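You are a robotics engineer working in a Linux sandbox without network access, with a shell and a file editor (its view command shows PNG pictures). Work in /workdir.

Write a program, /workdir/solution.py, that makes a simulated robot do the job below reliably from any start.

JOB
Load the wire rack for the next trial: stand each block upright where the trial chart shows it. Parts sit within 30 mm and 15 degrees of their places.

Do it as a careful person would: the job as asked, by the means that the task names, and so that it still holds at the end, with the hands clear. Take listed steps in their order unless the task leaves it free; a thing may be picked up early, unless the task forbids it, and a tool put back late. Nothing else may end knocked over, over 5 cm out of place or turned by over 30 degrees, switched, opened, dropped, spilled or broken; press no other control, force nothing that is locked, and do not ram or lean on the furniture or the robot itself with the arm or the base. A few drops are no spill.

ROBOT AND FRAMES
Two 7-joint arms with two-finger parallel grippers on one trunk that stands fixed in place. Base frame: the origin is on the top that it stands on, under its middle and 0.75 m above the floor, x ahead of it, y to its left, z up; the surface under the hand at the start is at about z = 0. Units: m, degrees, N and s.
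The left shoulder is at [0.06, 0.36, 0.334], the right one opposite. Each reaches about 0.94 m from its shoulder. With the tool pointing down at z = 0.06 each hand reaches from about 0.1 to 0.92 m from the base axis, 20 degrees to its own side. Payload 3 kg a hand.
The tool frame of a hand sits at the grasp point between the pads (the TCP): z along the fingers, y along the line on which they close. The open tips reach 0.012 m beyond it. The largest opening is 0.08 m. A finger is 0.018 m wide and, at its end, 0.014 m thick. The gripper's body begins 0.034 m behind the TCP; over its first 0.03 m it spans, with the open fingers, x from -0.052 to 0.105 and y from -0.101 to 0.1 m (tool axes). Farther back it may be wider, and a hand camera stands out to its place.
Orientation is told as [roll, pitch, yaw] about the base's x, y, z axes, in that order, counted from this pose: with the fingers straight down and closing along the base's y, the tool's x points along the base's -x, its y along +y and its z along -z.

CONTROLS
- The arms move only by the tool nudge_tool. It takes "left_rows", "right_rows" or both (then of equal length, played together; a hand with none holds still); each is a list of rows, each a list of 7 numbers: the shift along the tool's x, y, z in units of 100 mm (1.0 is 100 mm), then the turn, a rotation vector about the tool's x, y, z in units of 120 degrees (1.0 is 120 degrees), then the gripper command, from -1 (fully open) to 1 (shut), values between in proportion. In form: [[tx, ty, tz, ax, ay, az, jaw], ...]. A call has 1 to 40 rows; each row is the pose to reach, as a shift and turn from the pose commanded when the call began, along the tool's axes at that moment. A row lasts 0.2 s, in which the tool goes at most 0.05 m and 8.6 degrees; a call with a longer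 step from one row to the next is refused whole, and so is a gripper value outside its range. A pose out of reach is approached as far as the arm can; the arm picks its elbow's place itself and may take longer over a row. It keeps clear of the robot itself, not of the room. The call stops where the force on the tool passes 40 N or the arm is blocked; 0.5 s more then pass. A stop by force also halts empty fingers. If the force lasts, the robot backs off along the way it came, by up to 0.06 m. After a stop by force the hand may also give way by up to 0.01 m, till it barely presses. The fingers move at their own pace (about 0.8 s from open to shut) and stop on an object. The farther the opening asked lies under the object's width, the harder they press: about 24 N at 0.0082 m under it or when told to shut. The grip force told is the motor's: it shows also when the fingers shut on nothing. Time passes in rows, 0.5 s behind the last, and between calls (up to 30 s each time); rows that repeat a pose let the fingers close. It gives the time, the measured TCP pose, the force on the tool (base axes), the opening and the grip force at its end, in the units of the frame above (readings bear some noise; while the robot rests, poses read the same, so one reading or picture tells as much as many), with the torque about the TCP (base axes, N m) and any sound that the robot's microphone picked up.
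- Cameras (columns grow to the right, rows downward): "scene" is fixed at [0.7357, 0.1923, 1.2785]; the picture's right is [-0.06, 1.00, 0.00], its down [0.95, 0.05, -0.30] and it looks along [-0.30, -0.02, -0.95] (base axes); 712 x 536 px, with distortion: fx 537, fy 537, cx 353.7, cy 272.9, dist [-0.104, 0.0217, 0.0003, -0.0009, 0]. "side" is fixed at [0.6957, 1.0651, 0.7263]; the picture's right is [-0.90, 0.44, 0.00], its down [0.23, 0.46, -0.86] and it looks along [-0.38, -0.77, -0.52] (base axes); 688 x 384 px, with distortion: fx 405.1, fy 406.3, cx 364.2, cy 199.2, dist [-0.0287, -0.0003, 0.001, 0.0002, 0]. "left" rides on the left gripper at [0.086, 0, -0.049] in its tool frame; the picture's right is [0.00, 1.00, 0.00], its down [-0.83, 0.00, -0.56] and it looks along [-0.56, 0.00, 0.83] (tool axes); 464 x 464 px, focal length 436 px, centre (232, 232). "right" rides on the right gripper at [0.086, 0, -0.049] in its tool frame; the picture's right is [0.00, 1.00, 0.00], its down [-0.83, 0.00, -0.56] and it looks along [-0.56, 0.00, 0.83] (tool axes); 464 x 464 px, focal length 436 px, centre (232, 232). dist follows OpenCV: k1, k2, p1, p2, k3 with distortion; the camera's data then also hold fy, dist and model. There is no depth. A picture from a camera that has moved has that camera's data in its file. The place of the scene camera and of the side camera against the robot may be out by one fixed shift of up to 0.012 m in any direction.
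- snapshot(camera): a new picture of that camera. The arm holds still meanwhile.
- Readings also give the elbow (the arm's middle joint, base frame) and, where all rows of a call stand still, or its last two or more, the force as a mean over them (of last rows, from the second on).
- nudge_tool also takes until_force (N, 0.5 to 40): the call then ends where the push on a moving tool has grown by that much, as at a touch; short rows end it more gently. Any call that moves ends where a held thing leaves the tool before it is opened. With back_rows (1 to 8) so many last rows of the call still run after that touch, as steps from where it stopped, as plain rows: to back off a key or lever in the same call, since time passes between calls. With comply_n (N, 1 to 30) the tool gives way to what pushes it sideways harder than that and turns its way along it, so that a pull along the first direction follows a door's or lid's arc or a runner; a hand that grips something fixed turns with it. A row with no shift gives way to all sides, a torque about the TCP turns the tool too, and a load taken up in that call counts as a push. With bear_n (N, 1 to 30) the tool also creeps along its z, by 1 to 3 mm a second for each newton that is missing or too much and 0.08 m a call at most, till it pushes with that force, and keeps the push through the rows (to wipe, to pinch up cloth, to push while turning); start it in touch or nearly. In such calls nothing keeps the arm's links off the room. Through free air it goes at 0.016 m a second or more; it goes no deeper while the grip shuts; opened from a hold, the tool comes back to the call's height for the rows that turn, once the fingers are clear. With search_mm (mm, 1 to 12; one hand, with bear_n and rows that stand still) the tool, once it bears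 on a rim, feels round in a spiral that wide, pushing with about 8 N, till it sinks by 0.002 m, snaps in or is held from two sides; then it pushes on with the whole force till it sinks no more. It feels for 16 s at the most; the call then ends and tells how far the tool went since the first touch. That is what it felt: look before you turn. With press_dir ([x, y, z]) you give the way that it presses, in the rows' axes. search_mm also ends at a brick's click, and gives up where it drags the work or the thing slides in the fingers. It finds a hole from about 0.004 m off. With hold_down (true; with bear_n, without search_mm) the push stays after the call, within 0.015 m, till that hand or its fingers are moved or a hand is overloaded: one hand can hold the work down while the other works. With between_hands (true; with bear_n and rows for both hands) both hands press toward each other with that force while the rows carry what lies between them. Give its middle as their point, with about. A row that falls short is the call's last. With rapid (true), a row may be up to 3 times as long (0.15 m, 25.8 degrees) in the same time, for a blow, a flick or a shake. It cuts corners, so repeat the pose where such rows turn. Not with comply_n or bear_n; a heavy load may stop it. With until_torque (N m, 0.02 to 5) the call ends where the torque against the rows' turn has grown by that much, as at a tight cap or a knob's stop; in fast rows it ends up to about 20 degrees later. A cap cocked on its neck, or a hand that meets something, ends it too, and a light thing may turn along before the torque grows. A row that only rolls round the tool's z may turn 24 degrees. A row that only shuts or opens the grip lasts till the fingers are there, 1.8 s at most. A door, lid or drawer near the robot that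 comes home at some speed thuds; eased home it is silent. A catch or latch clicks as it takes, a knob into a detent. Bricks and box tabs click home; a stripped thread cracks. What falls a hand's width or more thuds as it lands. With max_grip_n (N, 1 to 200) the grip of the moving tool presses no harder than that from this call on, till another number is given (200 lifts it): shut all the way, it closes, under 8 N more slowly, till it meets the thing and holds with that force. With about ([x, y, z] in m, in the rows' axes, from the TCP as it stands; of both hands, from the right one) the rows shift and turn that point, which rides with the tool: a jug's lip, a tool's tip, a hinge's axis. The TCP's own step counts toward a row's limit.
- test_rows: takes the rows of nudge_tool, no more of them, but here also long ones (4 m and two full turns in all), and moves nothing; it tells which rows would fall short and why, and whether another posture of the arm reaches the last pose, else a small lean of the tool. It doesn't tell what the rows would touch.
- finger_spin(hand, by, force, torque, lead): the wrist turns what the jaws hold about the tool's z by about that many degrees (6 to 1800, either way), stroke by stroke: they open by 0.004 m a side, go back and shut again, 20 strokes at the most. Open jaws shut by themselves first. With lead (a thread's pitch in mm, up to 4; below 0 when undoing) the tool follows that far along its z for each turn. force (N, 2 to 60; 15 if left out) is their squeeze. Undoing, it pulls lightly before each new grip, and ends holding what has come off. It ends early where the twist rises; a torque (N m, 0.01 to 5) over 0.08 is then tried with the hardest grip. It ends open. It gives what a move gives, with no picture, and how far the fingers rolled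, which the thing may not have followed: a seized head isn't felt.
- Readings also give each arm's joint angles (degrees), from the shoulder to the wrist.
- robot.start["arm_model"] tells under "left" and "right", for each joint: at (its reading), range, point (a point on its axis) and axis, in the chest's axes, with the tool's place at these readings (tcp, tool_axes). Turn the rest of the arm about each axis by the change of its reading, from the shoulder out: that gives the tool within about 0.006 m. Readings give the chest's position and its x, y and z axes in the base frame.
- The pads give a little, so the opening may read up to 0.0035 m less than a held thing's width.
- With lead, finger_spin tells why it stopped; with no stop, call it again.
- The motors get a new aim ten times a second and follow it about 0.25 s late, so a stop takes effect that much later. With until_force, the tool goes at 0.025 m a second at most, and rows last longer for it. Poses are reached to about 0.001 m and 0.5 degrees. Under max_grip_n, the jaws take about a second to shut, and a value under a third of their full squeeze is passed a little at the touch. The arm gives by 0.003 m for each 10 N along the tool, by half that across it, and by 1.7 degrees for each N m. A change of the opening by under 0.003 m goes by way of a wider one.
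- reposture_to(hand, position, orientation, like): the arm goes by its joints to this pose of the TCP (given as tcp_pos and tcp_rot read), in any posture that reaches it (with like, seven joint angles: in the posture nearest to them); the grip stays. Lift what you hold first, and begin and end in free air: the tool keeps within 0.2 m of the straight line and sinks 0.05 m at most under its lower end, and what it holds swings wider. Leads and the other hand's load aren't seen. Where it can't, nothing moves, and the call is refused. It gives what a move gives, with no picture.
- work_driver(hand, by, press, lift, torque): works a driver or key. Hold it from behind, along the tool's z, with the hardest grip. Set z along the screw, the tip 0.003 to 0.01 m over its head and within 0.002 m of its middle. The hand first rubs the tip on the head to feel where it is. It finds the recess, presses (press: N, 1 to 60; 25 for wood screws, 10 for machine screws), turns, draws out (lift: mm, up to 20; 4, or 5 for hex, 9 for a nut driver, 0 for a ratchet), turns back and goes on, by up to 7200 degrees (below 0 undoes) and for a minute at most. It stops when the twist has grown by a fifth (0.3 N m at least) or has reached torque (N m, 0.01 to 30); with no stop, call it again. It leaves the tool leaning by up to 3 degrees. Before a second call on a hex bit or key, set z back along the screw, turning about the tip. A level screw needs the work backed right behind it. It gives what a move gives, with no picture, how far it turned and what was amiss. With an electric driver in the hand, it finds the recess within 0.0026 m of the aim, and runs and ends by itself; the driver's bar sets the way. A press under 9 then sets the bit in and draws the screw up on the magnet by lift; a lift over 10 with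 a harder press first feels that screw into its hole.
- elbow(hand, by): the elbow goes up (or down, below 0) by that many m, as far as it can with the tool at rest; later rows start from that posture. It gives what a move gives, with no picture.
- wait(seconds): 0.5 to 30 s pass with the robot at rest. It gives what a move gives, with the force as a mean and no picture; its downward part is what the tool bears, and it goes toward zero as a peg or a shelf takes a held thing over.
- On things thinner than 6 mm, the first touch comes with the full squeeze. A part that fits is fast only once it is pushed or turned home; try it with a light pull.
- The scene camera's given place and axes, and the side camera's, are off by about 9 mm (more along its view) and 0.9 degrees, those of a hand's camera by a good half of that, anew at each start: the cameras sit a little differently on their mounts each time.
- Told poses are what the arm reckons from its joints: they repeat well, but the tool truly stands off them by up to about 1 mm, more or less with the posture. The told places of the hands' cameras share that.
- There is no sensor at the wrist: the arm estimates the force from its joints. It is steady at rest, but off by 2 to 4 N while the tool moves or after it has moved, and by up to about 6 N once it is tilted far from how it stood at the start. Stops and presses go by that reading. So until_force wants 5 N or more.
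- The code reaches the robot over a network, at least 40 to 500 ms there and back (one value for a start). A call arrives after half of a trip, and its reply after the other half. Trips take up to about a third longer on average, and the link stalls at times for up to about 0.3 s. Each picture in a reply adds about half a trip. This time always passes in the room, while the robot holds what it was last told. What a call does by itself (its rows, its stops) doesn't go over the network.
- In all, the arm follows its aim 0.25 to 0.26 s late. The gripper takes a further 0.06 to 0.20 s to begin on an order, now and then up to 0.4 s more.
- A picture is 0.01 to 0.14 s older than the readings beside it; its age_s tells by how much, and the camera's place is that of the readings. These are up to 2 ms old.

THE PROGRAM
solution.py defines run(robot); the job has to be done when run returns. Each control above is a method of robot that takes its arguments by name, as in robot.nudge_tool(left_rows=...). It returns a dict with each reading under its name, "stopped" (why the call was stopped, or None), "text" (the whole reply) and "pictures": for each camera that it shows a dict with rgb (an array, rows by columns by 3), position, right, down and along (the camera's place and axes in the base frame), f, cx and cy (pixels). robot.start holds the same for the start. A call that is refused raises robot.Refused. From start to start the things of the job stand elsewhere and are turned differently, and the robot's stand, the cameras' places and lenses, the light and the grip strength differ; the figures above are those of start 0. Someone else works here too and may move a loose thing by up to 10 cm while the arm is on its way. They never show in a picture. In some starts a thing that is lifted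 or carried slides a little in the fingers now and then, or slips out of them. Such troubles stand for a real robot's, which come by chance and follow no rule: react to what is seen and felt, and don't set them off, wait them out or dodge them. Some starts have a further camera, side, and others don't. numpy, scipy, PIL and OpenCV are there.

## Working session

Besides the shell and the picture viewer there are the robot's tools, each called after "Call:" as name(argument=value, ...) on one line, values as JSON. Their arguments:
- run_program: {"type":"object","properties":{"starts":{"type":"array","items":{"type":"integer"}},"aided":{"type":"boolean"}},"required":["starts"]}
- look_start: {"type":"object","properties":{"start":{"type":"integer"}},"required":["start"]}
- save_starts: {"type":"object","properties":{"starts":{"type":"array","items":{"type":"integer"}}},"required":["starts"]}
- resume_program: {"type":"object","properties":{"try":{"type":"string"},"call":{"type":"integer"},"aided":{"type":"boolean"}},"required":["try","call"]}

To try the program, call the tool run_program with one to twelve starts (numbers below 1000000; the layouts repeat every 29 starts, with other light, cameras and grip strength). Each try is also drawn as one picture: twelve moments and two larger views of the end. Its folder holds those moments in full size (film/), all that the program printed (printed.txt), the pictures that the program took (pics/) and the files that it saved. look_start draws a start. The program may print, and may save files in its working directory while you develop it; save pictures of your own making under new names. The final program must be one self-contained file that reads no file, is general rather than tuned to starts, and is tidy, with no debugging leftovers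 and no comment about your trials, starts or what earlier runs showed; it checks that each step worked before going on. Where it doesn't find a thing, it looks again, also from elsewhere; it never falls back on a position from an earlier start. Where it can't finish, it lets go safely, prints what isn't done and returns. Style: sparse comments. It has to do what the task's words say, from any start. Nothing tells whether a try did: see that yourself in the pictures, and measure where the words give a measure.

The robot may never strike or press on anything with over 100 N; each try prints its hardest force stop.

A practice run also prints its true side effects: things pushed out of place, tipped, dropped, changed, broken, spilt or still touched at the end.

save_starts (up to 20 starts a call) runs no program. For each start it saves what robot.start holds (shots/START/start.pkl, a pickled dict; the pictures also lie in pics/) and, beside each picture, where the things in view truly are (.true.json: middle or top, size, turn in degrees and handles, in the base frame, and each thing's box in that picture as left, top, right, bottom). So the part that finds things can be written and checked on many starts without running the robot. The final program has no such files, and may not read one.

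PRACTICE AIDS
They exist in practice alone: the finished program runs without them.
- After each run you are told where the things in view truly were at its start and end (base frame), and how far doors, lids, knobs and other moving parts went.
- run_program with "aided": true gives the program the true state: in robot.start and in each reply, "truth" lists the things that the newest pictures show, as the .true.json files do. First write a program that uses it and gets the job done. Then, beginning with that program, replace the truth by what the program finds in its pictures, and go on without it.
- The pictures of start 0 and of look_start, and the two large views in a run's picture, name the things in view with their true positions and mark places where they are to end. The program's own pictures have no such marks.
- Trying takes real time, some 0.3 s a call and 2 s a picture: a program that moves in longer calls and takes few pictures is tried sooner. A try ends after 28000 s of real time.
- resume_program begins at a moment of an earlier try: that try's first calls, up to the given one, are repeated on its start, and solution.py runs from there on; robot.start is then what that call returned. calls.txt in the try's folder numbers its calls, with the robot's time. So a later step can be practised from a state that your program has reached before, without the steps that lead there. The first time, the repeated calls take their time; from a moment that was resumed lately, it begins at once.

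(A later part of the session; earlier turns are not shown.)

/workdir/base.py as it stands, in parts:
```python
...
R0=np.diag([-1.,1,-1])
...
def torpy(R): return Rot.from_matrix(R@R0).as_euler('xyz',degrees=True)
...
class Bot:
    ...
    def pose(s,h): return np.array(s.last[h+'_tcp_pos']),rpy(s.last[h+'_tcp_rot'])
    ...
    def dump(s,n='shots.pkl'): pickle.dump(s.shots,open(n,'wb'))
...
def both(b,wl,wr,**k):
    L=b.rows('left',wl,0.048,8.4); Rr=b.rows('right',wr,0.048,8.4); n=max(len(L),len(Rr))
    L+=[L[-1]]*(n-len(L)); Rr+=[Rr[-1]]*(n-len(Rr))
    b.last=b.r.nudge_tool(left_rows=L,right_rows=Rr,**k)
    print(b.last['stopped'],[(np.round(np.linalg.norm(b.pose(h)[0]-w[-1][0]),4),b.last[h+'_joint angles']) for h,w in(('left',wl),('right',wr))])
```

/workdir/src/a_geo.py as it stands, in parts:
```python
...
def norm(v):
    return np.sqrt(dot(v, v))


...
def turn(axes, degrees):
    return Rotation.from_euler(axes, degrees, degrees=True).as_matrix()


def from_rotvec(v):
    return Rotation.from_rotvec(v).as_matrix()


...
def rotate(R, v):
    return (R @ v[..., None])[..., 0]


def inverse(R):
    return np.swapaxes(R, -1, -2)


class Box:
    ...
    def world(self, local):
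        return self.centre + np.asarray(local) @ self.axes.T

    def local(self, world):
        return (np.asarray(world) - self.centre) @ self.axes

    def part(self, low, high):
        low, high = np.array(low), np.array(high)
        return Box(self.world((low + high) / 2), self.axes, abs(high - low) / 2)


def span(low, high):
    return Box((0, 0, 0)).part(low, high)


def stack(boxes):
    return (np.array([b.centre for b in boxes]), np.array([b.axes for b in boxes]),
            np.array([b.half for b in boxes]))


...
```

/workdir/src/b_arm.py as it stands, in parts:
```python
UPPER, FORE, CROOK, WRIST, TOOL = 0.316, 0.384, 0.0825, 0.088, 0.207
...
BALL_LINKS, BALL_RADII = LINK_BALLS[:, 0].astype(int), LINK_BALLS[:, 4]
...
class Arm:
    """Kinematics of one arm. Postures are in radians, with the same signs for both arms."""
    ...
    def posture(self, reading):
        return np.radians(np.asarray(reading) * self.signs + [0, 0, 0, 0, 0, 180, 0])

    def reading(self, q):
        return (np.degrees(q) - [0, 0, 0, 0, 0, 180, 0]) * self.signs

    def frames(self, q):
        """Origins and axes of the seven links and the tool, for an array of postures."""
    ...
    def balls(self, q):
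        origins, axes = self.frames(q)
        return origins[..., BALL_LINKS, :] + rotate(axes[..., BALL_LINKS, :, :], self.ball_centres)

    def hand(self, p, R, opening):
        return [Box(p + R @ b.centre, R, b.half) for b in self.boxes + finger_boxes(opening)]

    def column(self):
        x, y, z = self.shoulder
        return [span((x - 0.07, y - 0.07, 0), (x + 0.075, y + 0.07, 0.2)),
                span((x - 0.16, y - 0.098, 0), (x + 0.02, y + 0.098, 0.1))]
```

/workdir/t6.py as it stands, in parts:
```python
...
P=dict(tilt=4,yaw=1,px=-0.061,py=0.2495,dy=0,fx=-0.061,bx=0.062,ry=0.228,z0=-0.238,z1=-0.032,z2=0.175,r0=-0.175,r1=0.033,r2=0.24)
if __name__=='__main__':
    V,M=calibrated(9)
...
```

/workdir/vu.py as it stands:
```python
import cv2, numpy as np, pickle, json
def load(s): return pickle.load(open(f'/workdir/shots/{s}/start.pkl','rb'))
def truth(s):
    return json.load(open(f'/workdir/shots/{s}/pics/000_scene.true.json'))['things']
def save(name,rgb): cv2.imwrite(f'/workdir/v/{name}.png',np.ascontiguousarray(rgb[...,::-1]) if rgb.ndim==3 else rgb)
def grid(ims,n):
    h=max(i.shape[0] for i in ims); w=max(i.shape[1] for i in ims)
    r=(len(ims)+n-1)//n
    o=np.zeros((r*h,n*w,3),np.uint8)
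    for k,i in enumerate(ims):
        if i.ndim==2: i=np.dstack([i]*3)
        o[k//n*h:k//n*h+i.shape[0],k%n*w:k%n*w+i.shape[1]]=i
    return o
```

View /workdir/v/a.png

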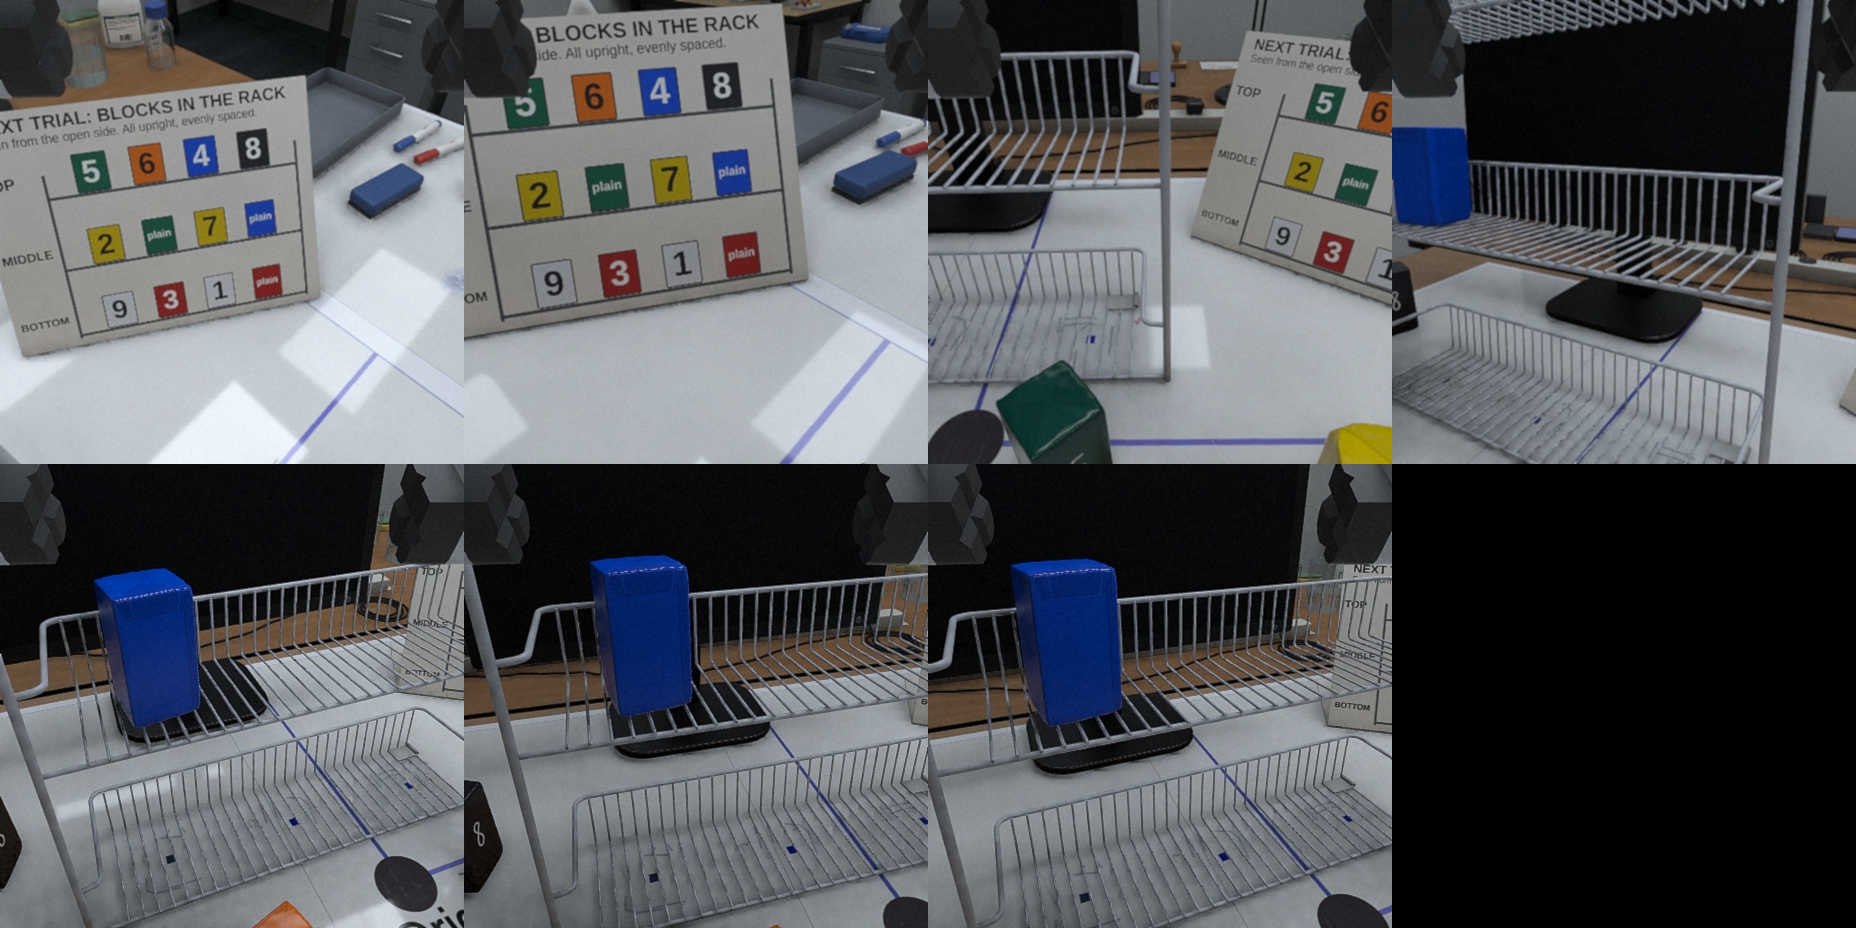

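View /workdir/v/b.png

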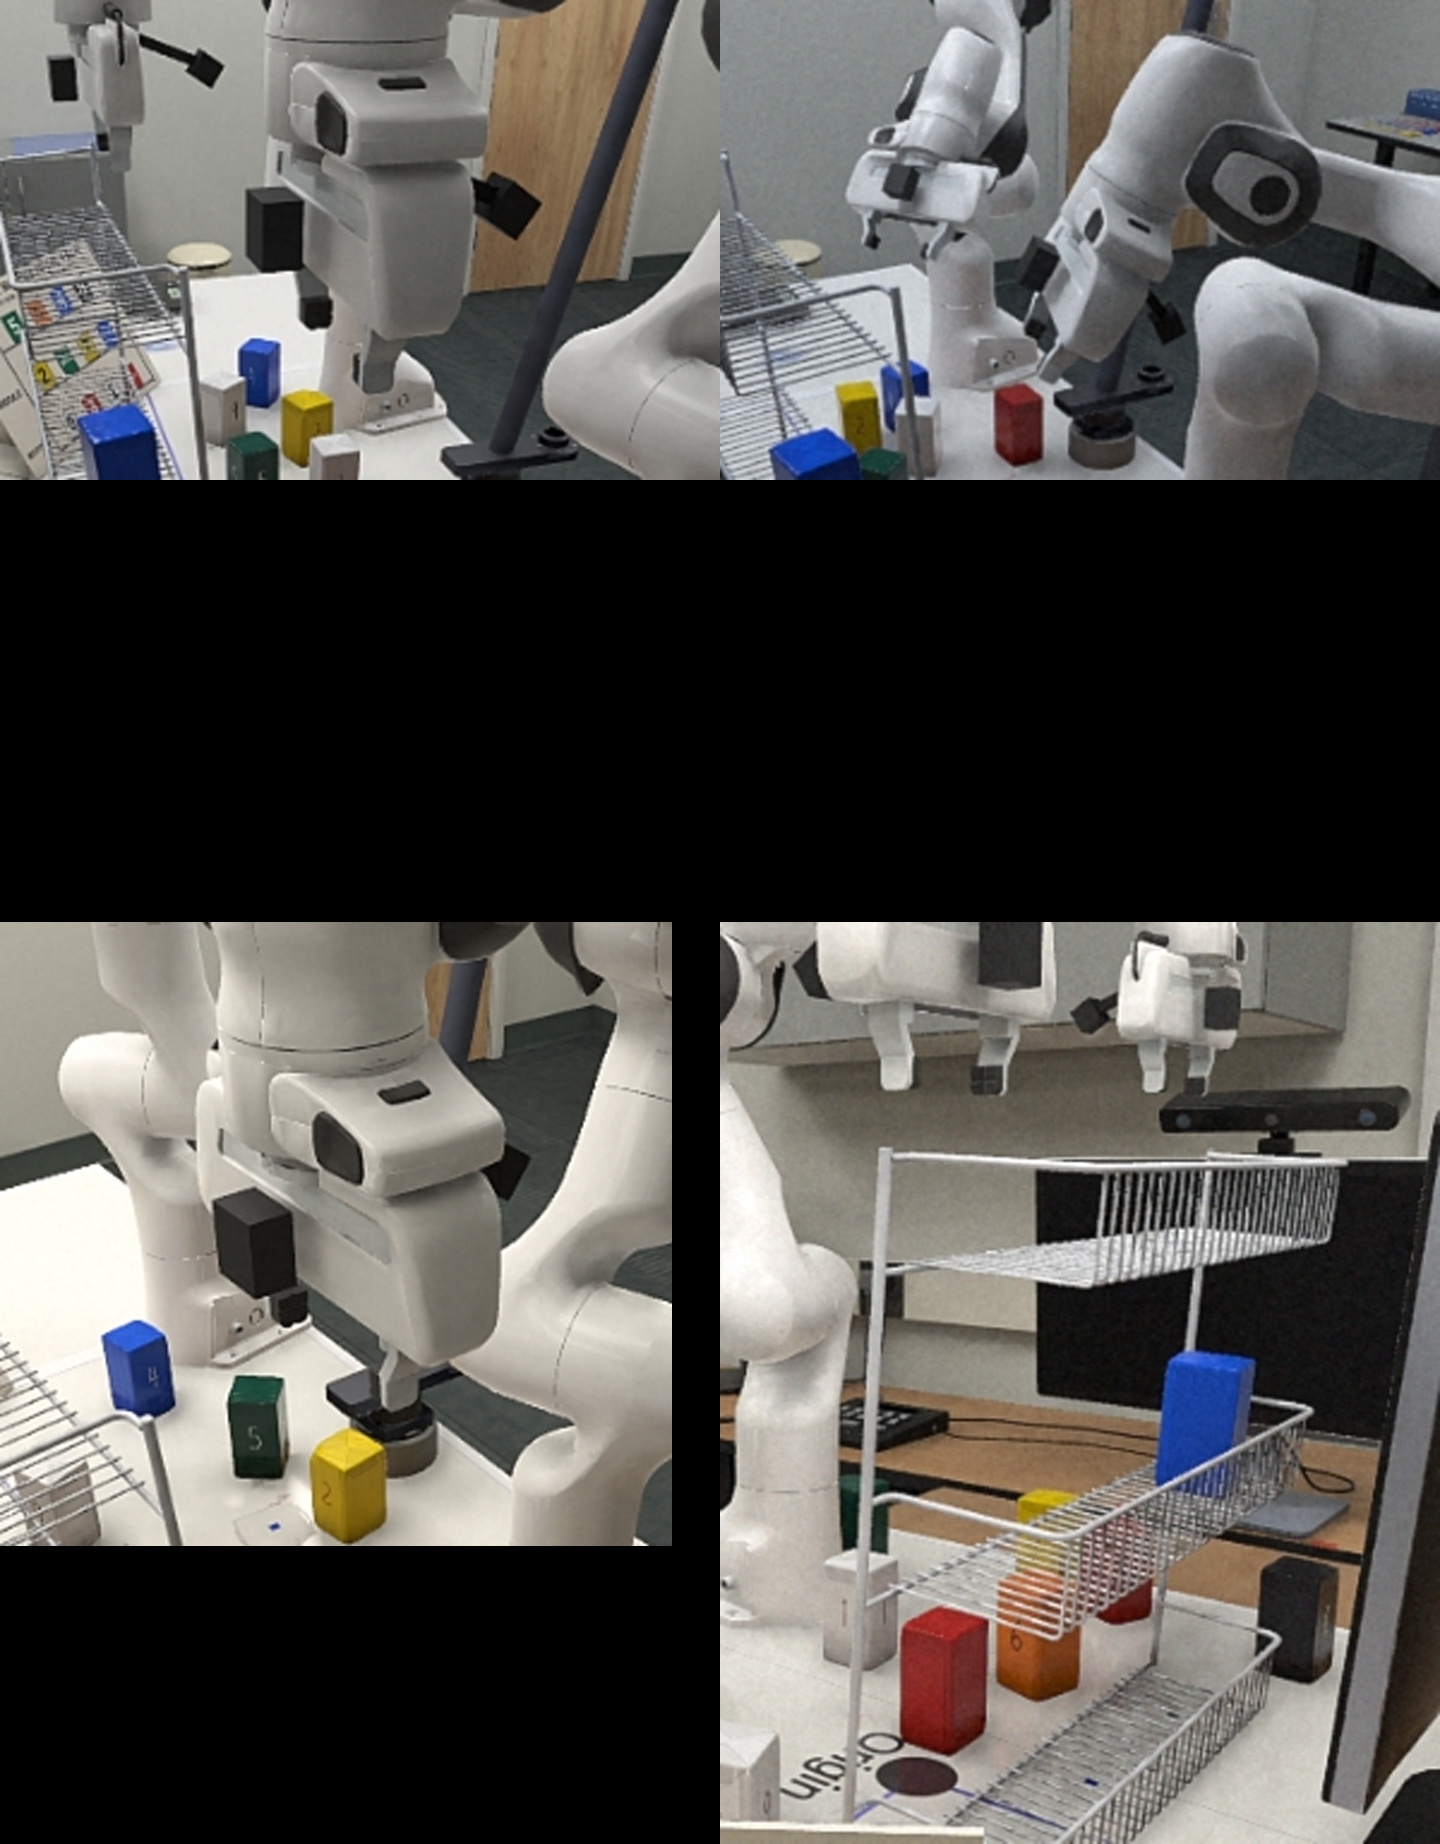

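```bash
cd /workdir && python -c "
from vu import *
import glob
ims=[cv2.imread(f)[::-1,::-1,::-1] for f in sorted(glob.glob('runs/006_start11/pics/0*_left.png'))[1:]+sorted(glob.glob('runs/006_start11/pics/0*_right.png'))[1:]]
save('b',grid(ims,4))
"
```

```text
(no output)
```

View /workdir/v/b.png

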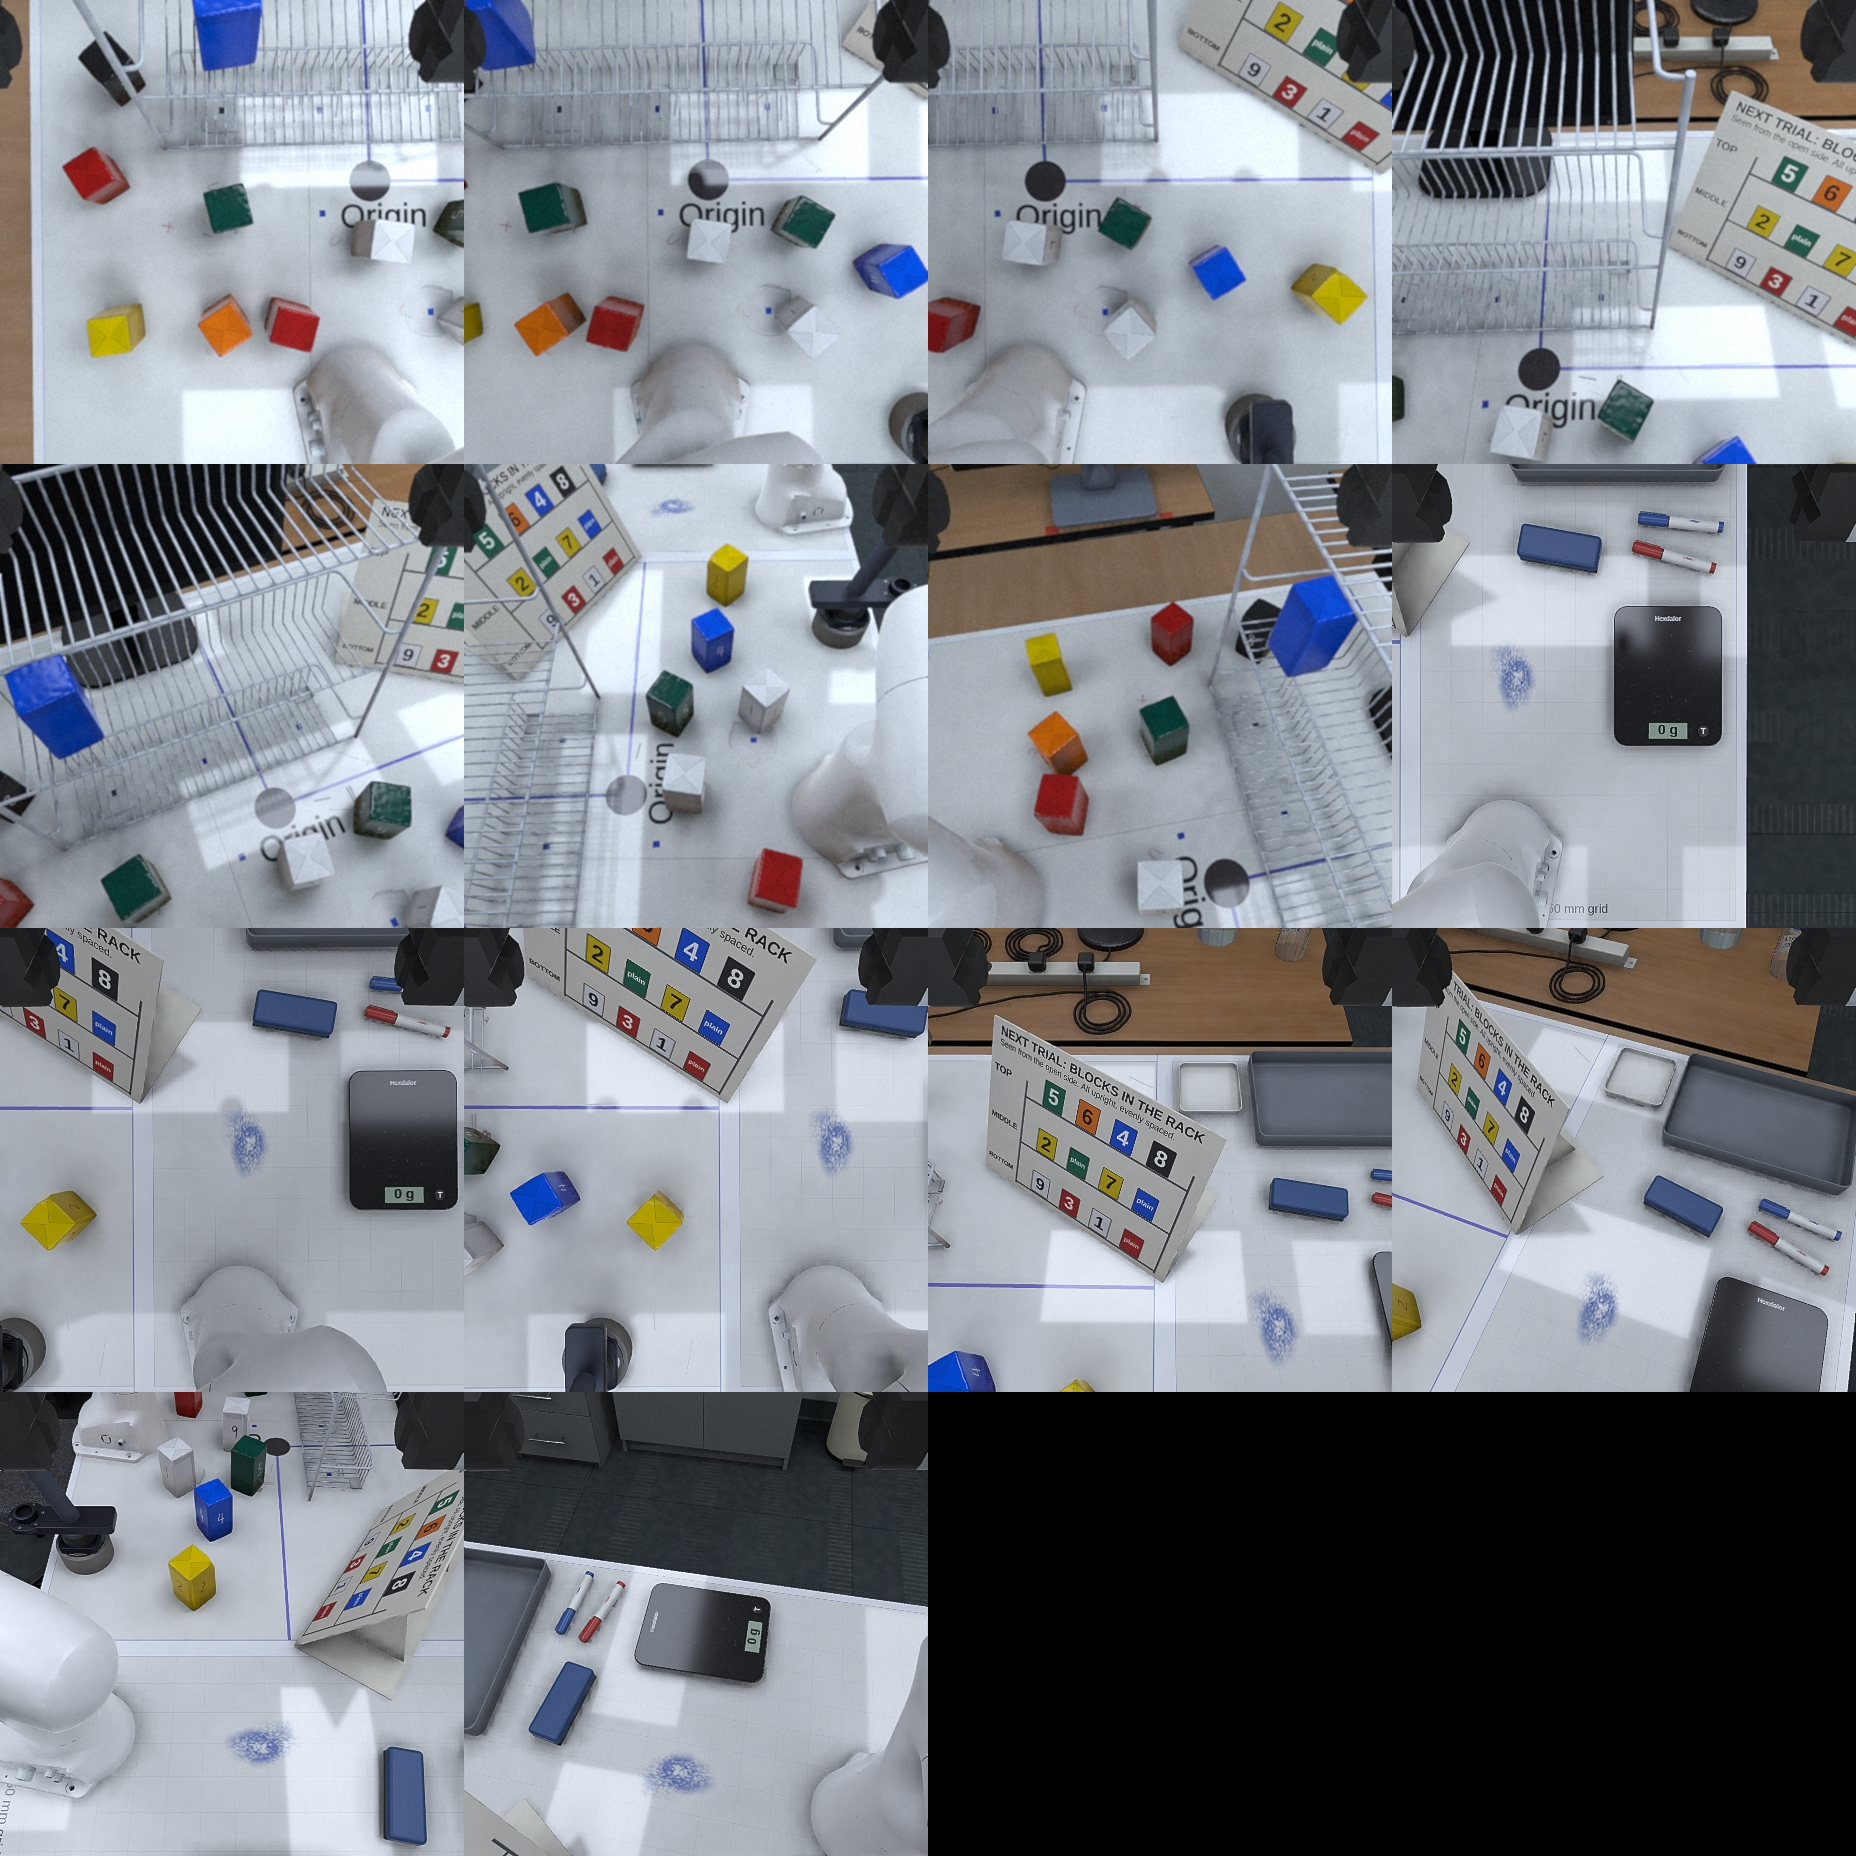

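```bash
cd /workdir && python - <<'EOF'
import re
s=open('src/b_arm.py').read()
s=s.replace('''    def hand(self, p, R, opening):''','''    def postures(self, p, R, count=72):
        """Every way to hold the tool at a pose, sampled along the last joint."""
        q7 = np.linspace(self.low[6], self.high[6], count)
        x6, y6 = np.outer(np.sin(q7), R[:, 1]) - np.outer(np.cos(q7), R[:, 0]), -R[:, 2]
        z6 = np.cross(x6, y6)
        V = p - TOOL * R[:, 2] - WRIST * x6 - self.shoulder
        a, b = np.hypot(UPPER, CROOK), np.hypot(FORE, CROOK)
        found = []
        with np.errstate(invalid="ignore"):
            q4 = (np.arccos((a * a + b * b - dot(V, V)) / (2 * a * b)) - np.pi
                  - np.arctan(CROOK / UPPER) - np.arctan(CROOK / FORE))
            c, s = np.cos(q4)[:, None], np.sin(q4)[:, None]
            vx, vy = CROOK * (c - 1) + UPPER * s, FORE - CROOK * s + UPPER * c
            for branch in (1, -1):
                q6 = np.arctan2(dot(V, x6), V @ y6) + branch * np.arccos(vy[:, 0] / np.hypot(dot(V, x6), V @ y6))
                y4 = np.sin(q6)[:, None] * x6 + np.cos(q6)[:, None] * y6
                x4 = (V - vy * y4) / vx
                z4 = np.cross(x4, y4)
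                x3, z3 = c * x4 - s * y4, s * x4 + c * y4
                found += [np.stack([np.arctan2(m * z3[:, 1], m * z3[:, 0]), m * np.arccos(z3[:, 2]),
                                    np.arctan2(-m * z4[:, 2], -m * x3[:, 2]), q4,
                                    np.arctan2(dot(z6, x4), dot(z6, z4)), q6 % (2 * np.pi), q7], -1) for m in (1, -1)]
            found = np.concatenate(found)
            return found[self.slack(found) > 0]

    def slack(self, q):
        return np.minimum(q - self.low, self.high - q).min(-1)

    def step(self, q, p, R):
        """One least-change step of the joints toward a pose, as the arm's own control takes it."""
        origins, axes = self.frames(q)
        z = axes[:, :7, :, 2]
        J = np.concatenate([np.cross(z, origins[:, 7:] - origins[:, :7]), z], -1)
        miss = np.concatenate([p - origins[:, 7], np.cross(axes[:, 7], R, axis=-2).sum(-1) / 2], -1)
        return q + rotate(J, np.linalg.solve(inverse(J) @ J + 1e-6 * np.eye(6), miss[..., None])[..., 0])

    def hand(self, p, R, opening):''')
open('src/b_arm.py','w').write(s)
EOF
cat > t8.py <<'EOF'
from dev import *
d=load(0); arms={h:Arm(h,d) for h in SIDES}
def tool(heading,tilt): return turn('yz',(-tilt,heading))@TOOL_DOWN
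def rack_boxes(F):
    B=[]
    for z in (-0.234,-0.029,0.174):
        B+=[F.part((-0.066,-0.25,z-0.007),(-0.06,0.25,z)),F.part((-0.06,-0.232,z-0.004),(0.067,0.232,z)),F.part((0.058,-0.232,z),(0.067,0.232,z+0.066))]
        B+=[F.part((-0.064,m*0.226,z+0.058),(0.067,m*0.25,z+0.066)) for m in(-1,1)]
    B+=[F.part((-0.065,m*0.246,-0.244),(-0.056,m*0.254,0.244)) for m in(-1,1)]
    return B
def sdf(pts,boxes):
    out=np.full(pts.shape[:-1],1.0)
    for b in boxes:
        e=abs(b.local(pts))-b.half; out=np.minimum(out,norm(np.maximum(e,0))+np.minimum(e.max(-1),0))
    return out
if __name__=='__main__':
  np.set_printoptions(precision=0)
  A=arms['left']
  for lv,z in (('bottom',-0.234),('middle',-0.029)):
   for th in (52,65):
    print(lv,th)
    for y in np.arange(-0.3,0.56,0.1):
        F=Box((0.523,y,0.24),turn('yz',(3.9,0))); B=rack_boxes(F)+[span((-1,-1,-1),(1,1,0))]
        p=F.world((-0.015,0,z+0.085)); R=F.axes@tool(0,th)
        Q=A.postures(p,R,164)
        if not len(Q): print(round(y,2),'none'); continue
        c=(sdf(A.balls(Q),B)-BALL_RADII).min(-1); sl=np.degrees(A.slack(Q))
        m=np.minimum(c*1000,np.degrees(np.minimum(Q-A.low,A.high-Q)*[1,1,1,3,1,1,1]).min(-1))
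        o=np.argsort(-m); shown=[]
        print(round(y,2),len(Q),(m>8).sum(),end=' ')
        for i in o:
            if m[i]>8 and all(norm(Q[i]-s)>2.0 for s in shown) and len(shown)<3: shown.append(Q[i]); print(np.degrees(Q[i]),int(m[i]),end=' ')
        print()
EOF
python t8.py
```

```text
bottom 52
-0.3 75 56 [  86.  -67. -135.  -79.   12.  151.  -87.] 15 [-96.  70.  49. -79.   4. 152. -83.] 15 [ -24.   82.  -70.  -76.  126.   97. -107.] 12 
-0.2 90 74 [  74.  -65. -125. -105.   -5.  167.  -75.] 15 [-109.   69.   58. -105.  -20.  166.  -65.] 15 
-0.1 183 94 [-108.   58.   58. -124.    6.  181.  -81.] 15 [  72.  -58. -122. -124.    6.  181.  -81.] 15 [-124.   89.   68. -116.  -84.  157.  -18.] 10 
0.0 330 266 [  75.  -59. -131. -115. -133.  189.   56.] 15 [  71.  -56. -120. -139.    4.  195.  -77.] 15 [-114.   66.   55. -123. -106.  179.   20.] 15 
0.1 239 126 [  58.  -76. -116. -135. -132.  163.   40.] 15 [-122.   76.   64. -135. -132.  163.   40.] 15 [  85.  -39. -122. -131.  145.  172.  163.] 15 
0.2 144 85 [  60.  -79. -114. -146. -146.  151.   56.] 15 [-120.   79.   66. -146. -146.  151.   56.] 15 [ -39.   14.   16. -145.  147.  153.  191.] 15 
0.3 124 42 [  84.   56.  -72. -156.  154.  130. -109.] 10 [ -96.  -56.  108. -156.  154.  130. -109.] 10 [-116.   87.   65. -155. -154.  134.   62.] 9 
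0.4 150 38 [ -89.   59.   71. -156. -155.  132.  104.] 8 [  91.  -59. -109. -156. -155.  132.  104.] 8 [ -66.  -88.  115. -156.  155.  131.  -65.] 8 
0.5 172 114 [ -62.   42.   71. -153. -145.  129.  126.] 15 [ -59.  -83.  114. -148.  147.  147.  -55.] 15 [ 127.  -31. -115. -151. -144.  135.  137.] 15 
bottom 65
-0.3 64 37 [-102.   77.   58.  -80.   12.  153.  -97.] 21 [  78.  -77. -122.  -80.   12.  153.  -97.] 21 [ -23.   89.  -74.  -79.  145.   88. -109.] 9 
-0.2 73 51 [-113.   76.   63. -106.    7.  169.  -95.] 23 [  67.  -76. -117. -106.    7.  169.  -95.] 23 [  -3.   90.  -76. -105.  151.   81. -111.] 8 
-0.1 182 110 [-118.   75.   65. -125.    6.  183.  -95.] 24 [  62.  -75. -115. -125.    6.  183.  -95.] 24 [-110.   85.   72.  -89.  154.  203.  112.] 9 
0.0 299 224 [-111.   61.   67. -123.  115.  176.  171.] 37 [  69.  -61. -113. -123.  115.  176.  171.] 37 [  63.  -79. -121. -115. -143.  186.   48.] 19 
0.1 136 84 [ -91.   32.   50. -139.  133.  149.  177.] 31 [  89.  -32. -130. -139.  133.  149.  177.] 31 [  54.  -88. -118. -132. -152.  169.   48.] 10 
0.2 85 46 [ -42.   15.   15. -151.  149.  134.  185.] 15 [ 117.  -18. -146. -150.  149.  137.  179.] 14 
0.3 none
0.4 none
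0.5 78 46 [  33.   14.   -9. -152. -152.  132.  175.] 11 [-124.  -16.  150. -152. -153.  135.  181.] 11 [ 151.  -20. -132. -154. -154.  124.  159.] 10 
middle 52
-0.3 74 59 [  76.  -61. -115.  -79.  -13.  139.  -61.] 14 [-95.  49.  48. -79.  14. 139. -75.] 14 [-21.  70. -81. -75. 116.  89. -95.] 14 
-0.2 86 82 [-119.   63.   78. -104.  -34.  149.  -43.] 14 [  81.  -32. -130. -104.   33.  149.  -85.] 14 [  59.  -79.  -92. -101.  -57.  138.  -30.] 14 
-0.1 112 101 [-111.   22.   66. -122.   45.  157.  -91.] 14 [  69.  -22. -114. -122.   45.  157.  -91.] 14 [-128.   81.   91. -119.  -71.  141.  -14.] 14 
0.0 188 127 [-138.    7.   99. -134.   71.  155. -103.] 14 [  42.   -7.  -81. -134.   71.  155. -103.] 14 [-132.   42.   88. -140.  -27.  172.  -32.] 14 
0.1 260 223 [-139.   34.   99. -152.  -24.  183.  -24.] 14 [  41.  -34.  -81. -152.  -24.  183.  -24.] 14 [  62.   64. -106. -146.  112.  102.  -97.] 14 
0.2 343 299 [  44.  -22.  -78. -138. -137.  190.  100.] 14 [-136.   22.  102. -138. -136.  190.   98.] 14 [ 130.   20. -146. -151.   99.  159. -103.] 14 
0.3 280 210 [ -29.  -21.   31. -153.  111.  173. -103.] 14 [  -1.  -17.  -18. -166.  -34.  198.   16.] 14 [ 143.   24. -141. -154.  109.  169.  -99.] 14 
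0.4 251 199 [  62.  -46.  -64. -157. -109.  148.   82.] 14 [  -2.  -19.   14. -168.   18.  198.   -6.] 14 [ 149.   22. -130. -149.  124.  181. -101.] 14 
0.5 349 305 [ 139.   22. -107. -140.  134.  189.  -99.] 14 [ -32.  -26.   51. -164.  -11.  193.   36.] 14 [ -41.  -22.   73. -140.  134.  189.  -99.] 14 
middle 65
-0.3 84 67 [-106.   59.   64.  -84.   12.  146.  -81.] 38 [  74.  -59. -116.  -84.   12.  146.  -81.] 38 [-19.  77. -86. -81. 136.  82. -97.] 22 
-0.2 99 88 [  62.  -56. -105. -109.    7.  161.  -77.] 42 [-118.   56.   75. -109.    7.  161.  -77.] 42 [   0.   79.  -93. -107.  139.   76.  -99.] 19 
-0.1 154 104 [  53.  -59.  -98. -128.  -15.  173.  -57.] 40 [-126.   51.   83. -128.   17.  173.  -81.] 37 [  18.   78.  -96. -125.  136.   76. -101.] 18 
0.0 270 218 [  49.  -63.  -99. -136.  -72.  176.   -4.] 35 [-131.   59.   80. -137.  -64.  180.  -10.] 33 [  49.  -49.  -86. -142.   32.  184.  -89.] 28 
0.1 318 262 [  49.  -61.  -95. -140. -114.  175.   42.] 37 [-130.   56.   84. -138. -119.  179.   50.] 33 [-129.   41.  102. -134.  134.  184.  181.] 28 
0.2 221 121 [  49.  -64.  -87. -150. -131.  163.   64.] 33 [-131.   64.   93. -150. -131.  163.   64.] 33 [ -97.  -75.   75. -160.  133.  105.  -93.] 24 
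0.3 144 104 [ 107.   68. -106. -162.  134.  128.  -89.] 30 [ -73.  -68.   74. -162.  134.  128.  -89.] 30 [  55.  -69.  -81. -159. -135.  147.   74.] 29 
0.4 158 130 [-113.   61.  108. -161. -134.  136.   92.] 29 [  67.  -61.  -72. -161. -134.  136.   92.] 29 [ 122.   69. -101. -160.  135.  144.  -77.] 28 
0.5 194 148 [-107.   35.  124. -156. -126.  139.  116.] 37 [  73.  -35.  -56. -156. -126.  139.  116.] 37 [ -50.  -67.   86. -152.  131.  159.  -65.] 32 
```

```bash
cd /workdir && cat > solution.py <<'EOF'
import sys,os,time
sys.path.insert(0,'/workdir')
from t8 import *
from base import Bot,both,rpy,torpy
def run(robot):
    s=int(os.getcwd().split('start')[-1]); rng=np.random.default_rng(s)
    b=Bot(robot); A=arms['left']; log=[]
    up={h:(b.pose(h)[0]+[0,0,np.clip(0.62-b.pose(h)[0][2],0,0.1)],b.pose(h)[1]) for h in SIDES}
    both(b,[up['left'],((0.35,0.36,0.66),tool(0,0))],[up['right'],((0.3,-0.5,0.62),tool(0,0))])
    OB=[span((0.42,-1,-1),(2,2,0.52)),span((-1,0.68,-1),(2,2,0.56)),span((-1,-1,-1),(2,2,0.15)),span((-1,-1,-1),(0.2,0.03,2)),span((-1,-1,-1),(2,-0.15,2)),span((-1,-1,-1),(-0.3,2,2))]
    def clear(Q):
        balls=A.balls(Q); p,R=A.tool(Q)
        hand=p[...,None,:]+(R[...,None,:,:]@np.array([(0,.06,-.05),(0,-.06,-.05),(.07,0,-.05),(0,0,0)])[...,None])[...,0]
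        own=A.column()+[span((-0.05,0.24,0),(0.17,0.48,0.45))]
        return np.minimum(np.minimum((sdf(balls[...,4:,:],OB)-BALL_RADII[4:]).min(-1),sdf(hand,OB+own).min(-1)-0.06),(sdf(balls[...,12:,:],own)-BALL_RADII[12:]).min(-1))
    cur=lambda:A.posture(b.last['left_joint angles'])
    def rec(kind,arg,f):
        q=cur(); t=b.last['time_s']
        try: b.last=f()
        except robot.Refused as e: print(kind,'refused',e); return
        log.append((kind,arg,q,cur(),b.last['time_s']-t,b.last['stopped'],b.last['text'])); pickle.dump(log,open('log.pkl','wb'))
    for it in range(14):
        q0=cur(); p0,R0=b.pose('left'); N=300; T=15
        dp=rng.normal(size=(N,3))*0.12; dr=rng.normal(size=(N,3))*0.7
        q=np.tile(q0,(N,1)); Q=[]
        for t in np.arange(1,31)/30:
            q=A.step(q,p0+dp*t,R0@from_rotvec(dr*t)); Q.append(q)
        Q=np.array(Q); sl=np.degrees(A.slack(Q)); ok=(clear(Q).min(0)>0.03)&(sl.min(0)>min(3,np.degrees(A.slack(q0))-0.5))&(norm(dr)<2.1)&(norm(dp)<0.5)&(abs(np.diff(Q,axis=0)).max((0,2))<0.15)
        want=ok&((sl[-1]<10) if it%2==0 else (sl[-1]>25))
        if not want.any(): want=ok
        if want.any():
            i=rng.choice(np.flatnonzero(want)); n=5 if it%4<3 else 1
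            for t in np.arange(1,n+1)/n:
                way=[(p0+dp[i]*t,R0@from_rotvec(dr[i]*t))]
                rows=b.rows('left',way,0.04,7)
                rec('nudge',(way[0],len(rows)),lambda:robot.nudge_tool(left_rows=rows))
        if it%3==1:
            p,R=A.tool(cur()); Q=A.postures(p,R,160); Q=Q[norm(Q-cur())<1.0]
            if clear(Q).min()>0.0:
                for by in (0.03,-0.03,-0.01,0.004):
                    rec('elbow',by,lambda:robot.elbow(hand='left',by=by))
        if it%3==2:
            p,R=A.tool(cur()); Q=A.postures(p,R,160); Q=Q[(norm(Q-cur())<2.0)&(norm(Q-cur())>0.3)&(A.slack(Q)>0.15)]
            if len(Q):
                L=cur()+(Q-cur())*np.linspace(0,1,8)[:,None,None]; Q=Q[clear(L).min(0)>0.05]
            if len(Q):
                like=Q[rng.integers(len(Q))]
                for k in range(2):
                    rec('repost',like,lambda:robot.reposture_to(hand='left',position=p.tolist(),orientation=torpy(R).tolist(),like=A.reading(like).tolist()))
    print(len(log))
EOF
python - <<'EOF'
from vu import *
for s in range(29):
    r=[t for t in truth(s) if 'rack' in t['name']][0]; print(s,r['centre'][1],end='; ')
EOF
```

```text
0 0.201; 1 0.101; 2 0.051; Traceback (most recent call last):
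  File "<stdin>", line 3, in <module>
IndexError: list index out of range
```

Call:
run_program(starts=[0,11,5,1])

```text
start 0: the program ran to its end; ended at 144 s after 85 calls; force stops 0; side effects: none; picture: runs/007_start0/film.png
truly, at the start (base frame, m): block middle [0.359, 0.031, 0.052], turned 130.0 degrees; block middle [0.333, 0.304, 0.052], turned 18.0 degrees; block middle [0.227, -0.211, 0.052], turned -79.0 degrees; block middle [0.562, 0.55, 0.052], turned 70.0 degrees; block middle [0.315, -0.181, 0.05], turned 170.0 degrees; block middle [0.218, 0.591, 0.054], turned -35.0 degrees; block middle [0.335, 0.404, 0.053], turned -92.0 degrees; block middle [0.519, 0.35, 0.265], turned 8.0 degrees; block middle [0.257, -0.087, 0.052], turned -36.0 degrees; block middle [0.408, 0.57, 0.05], turned -74.0 degrees; block middle [0.188, 0.442, 0.051], turned 43.0 degrees; block middle [0.114, -0.051, 0.052], turned -88.0 degrees; wire basket rack middle [0.523, 0.201, 0.24], turned 1.0 degrees
truly, at the end (base frame, m): block middle [0.359, 0.031, 0.052], turned 130.0 degrees; block middle [0.333, 0.304, 0.052], turned 18.0 degrees; block middle [0.227, -0.211, 0.052], turned -79.0 degrees; block middle [0.562, 0.55, 0.052], turned 70.0 degrees; block middle [0.315, -0.181, 0.05], turned 170.0 degrees; block middle [0.218, 0.591, 0.054], turned -35.0 degrees; block middle [0.335, 0.404, 0.053], turned -92.0 degrees; block middle [0.519, 0.35, 0.265], turned 8.0 degrees; block middle [0.257, -0.087, 0.052], turned -36.0 degrees; block middle [0.408, 0.57, 0.05], turned -74.0 degrees; block middle [0.188, 0.442, 0.051], turned 43.0 degrees; block middle [0.114, -0.051, 0.052], turned -88.0 degrees
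None [(np.float64(0.0007), [1.9, -35.7, -1.0, 102.4, -0.6, 113.3, 0.9]), (np.float64(0.001), [38.2, -54.9, -27.2, 110.1, -25.3, 119.3, 8.7])]
84

start 11: the program ran to its end; ended at 130 s after 83 calls; force stops 0; side effects: none; picture: runs/007_start11/film.png
truly, at the start (base frame, m): block middle [0.318, 0.195, 0.052], turned -121.0 degrees; block middle [0.179, 0.557, 0.052], turned -57.0 degrees; block middle [0.248, 0.067, 0.052], turned 31.0 degrees; block middle [0.547, 0.714, 0.052], turned -48.0 degrees; block middle [0.214, -0.095, 0.05], turned 135.0 degrees; block middle [0.342, 0.55, 0.054], turned -166.0 degrees; block middle [0.173, 0.712, 0.053], turned -83.0 degrees; block middle [0.519, 0.55, 0.265], turned 8.0 degrees; block middle [0.294, 0.33, 0.052], turned 81.0 degrees; block middle [0.393, 0.739, 0.05], turned 32.0 degrees; block middle [0.169, 0.191, 0.051], turned -50.0 degrees; block middle [0.178, 0.464, 0.052], turned 74.0 degrees; wire basket rack middle [0.523, 0.401, 0.24], turned 1.0 degrees; table monitor screen middle [0.762, 0.457, 0.329], turned to 0.1 degrees (shut -12.0, open 4.0)
truly, at the end (base frame, m): block middle [0.318, 0.195, 0.052], turned -121.0 degrees; block middle [0.179, 0.557, 0.052], turned -57.0 degrees; block middle [0.248, 0.067, 0.052], turned 31.0 degrees; block middle [0.547, 0.714, 0.052], turned -48.0 degrees; block middle [0.214, -0.095, 0.05], turned 135.0 degrees; block middle [0.342, 0.55, 0.054], turned -166.0 degrees; block middle [0.173, 0.712, 0.053], turned -83.0 degrees; block middle [0.519, 0.55, 0.265], turned 8.0 degrees; block middle [0.294, 0.33, 0.052], turned 81.0 degrees; block middle [0.393, 0.739, 0.05], turned 32.0 degrees; block middle [0.169,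 0.191, 0.051], turned -50.0 degrees; block middle [0.178, 0.464, 0.052], turned 74.0 degrees
truly, parts that move: table monitor screen turns from -12 (shut) to 4 (open) degrees: 0.1 at the start, 0.1 to 0.1 on the way, 0.1 at the end; depth camera head turns from -27 (shut) to 10 (open) degrees: 0.3 at the start, 0.3 to 0.3 on the way, 0.3 at the end
None [(np.float64(0.0003), [-21.5, -36.9, 10.8, 102.1, 7.1, 114.2, -10.0]), (np.float64(0.001), [34.3, -53.5, -26.4, 110.3, -23.8, 117.9, 6.2])]
82

start 5: the program ran to its end; ended at 82 s after 55 calls; force stops 0; side effects: none; picture: runs/007_start5/film.png
truly, at the start (base frame, m): block middle [0.374, -0.062, 0.052], turned -4.0 degrees; block middle [0.346, 0.323, 0.052], turned -7.0 degrees; block middle [0.284, 0.139, 0.052], turned -103.0 degrees; block middle [0.449, 0.641, 0.052], turned -131.0 degrees; block middle [0.136, -0.113, 0.05], turned -35.0 degrees; block middle [0.26, 0.46, 0.054], turned 154.0 degrees; block middle [0.085, 0.643, 0.053], turned -130.0 degrees; block middle [0.519, 0.45, 0.265], turned 8.0 degrees; block middle [0.187, 0.052, 0.052], turned 37.0 degrees; block middle [0.42, 0.734, 0.05], turned -175.0 degrees; block middle [0.313, 0.591, 0.051], turned -127.0 degrees; block middle [0.314, 0.033, 0.052], turned 168.0 degrees; wire basket rack middle [0.523, 0.301, 0.24], turned 1.0 degrees; table monitor power key middle [0.735, 0.111, 0.169], slid to -0.0 (shut 0.0, open 0.002)
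truly, at the end (base frame, m): block middle [0.374, -0.062, 0.052], turned -4.0 degrees; block middle [0.346, 0.323, 0.052], turned -7.0 degrees; block middle [0.284, 0.139, 0.052], turned -103.0 degrees; block middle [0.449, 0.641, 0.052], turned -131.0 degrees; block middle [0.136, -0.113, 0.05], turned -35.0 degrees; block middle [0.26, 0.46, 0.054], turned 154.0 degrees; block middle [0.085, 0.643, 0.053], turned -130.0 degrees; block middle [0.519, 0.45, 0.265], turned 8.0 degrees; block middle [0.187, 0.052, 0.052], turned 37.0 degrees; block middle [0.42, 0.734, 0.05], turned -175.0 degrees; block middle [0.313, 0.591, 0.051], turned -127.0 degrees; block middle [0.314, 0.033, 0.052], turned 168.0 degrees
truly, parts that move: table monitor power key slides from 0 (shut) to 2 (open) mm: -0 at the start, -0 to -0 on the way, -0 at the end
None [(np.float64(0.0002), [-8.0, -35.8, 4.1, 102.2, 2.6, 113.6, -3.7]), (np.float64(0.0006), [30.6, -52.3, -25.5, 110.7, -22.4, 116.8, 3.9])]
54

start 1: the program crashed; ended at 16 s after 11 calls; force stops 0; side effects: none; picture: runs/007_start1/film.png
truly, at the start (base frame, m): block middle [0.189, -0.169, 0.052], turned -25.0 degrees; block middle [0.383, 0.25, 0.052], turned -13.0 degrees; block middle [0.254, -0.339, 0.052], turned -30.0 degrees; block middle [0.518, 0.459, 0.052], turned 39.0 degrees; block middle [0.153, -0.254, 0.05], turned -146.0 degrees; block middle [0.183, 0.43, 0.054], turned 156.0 degrees; block middle [0.136, 0.176, 0.053], turned -118.0 degrees; block middle [0.519, 0.25, 0.265], turned 8.0 degrees; block middle [0.142, -0.038, 0.052], turned -16.0 degrees; block middle [0.42, 0.433, 0.05], turned 175.0 degrees; block middle [0.292, 0.103, 0.051], turned -117.0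 degrees; block middle [0.35, -0.004, 0.052], turned -162.0 degrees; wire basket rack middle [0.523, 0.101, 0.24], turned 1.0 degrees; table monitor screen middle [0.762, 0.157, 0.329], turned to 0.1 degrees (shut -12.0, open 4.0); depth camera head middle [0.359, 0.856, 0.536], turned to 0.3 degrees (shut -27.0, open 10.0); depth camera middle [0.359, 0.864, 0.475], turned -1.0 degrees
truly, at the end (base frame, m): block middle [0.189, -0.169, 0.052], turned -25.0 degrees; block middle [0.383, 0.25, 0.052], turned -13.0 degrees; block middle [0.254, -0.339, 0.052], turned -30.0 degrees; block middle [0.518, 0.459, 0.052], turned 39.0 degrees; block middle [0.153, -0.254, 0.05], turned -146.0 degrees; block middle [0.183, 0.43, 0.054], turned 156.0 degrees; block middle [0.136, 0.176, 0.053], turned -118.0 degrees; block middle [0.519, 0.25, 0.265], turned 8.0 degrees; block middle [0.142, -0.038, 0.052], turned -16.0 degrees; block middle [0.42, 0.433, 0.05], turned 175.0 degrees; block middle [0.292, 0.103, 0.051], turned -117.0 degrees; block middle [0.35, -0.004, 0.052], turned -162.0 degrees
truly, parts that move: table monitor screen turns from -12 (shut) to 4 (open) degrees: 0.1 at the start, 0.1 to 0.1 on the way, 0.1 at the end; depth camera head turns from -27 (shut) to 10 (open) degrees: 0.3 at the start, 0.3 to 0.3 on the way, 0.3 at the end
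None [(np.float64(0.0005), [-7.6, -35.8, 3.9, 102.3, 2.4, 113.5, -3.5]), (np.float64(0.0007), [32.3, -52.8, -25.9, 110.6, -23.1, 117.2, 4.9])]
Traceback (most recent call last):
  File "solution.py", line 39, in run
    if clear(Q).min()>0.0:
       ~~~~~~~~~~~~^^
ValueError: zero-size array to reduction operation minimum which has no identity
```

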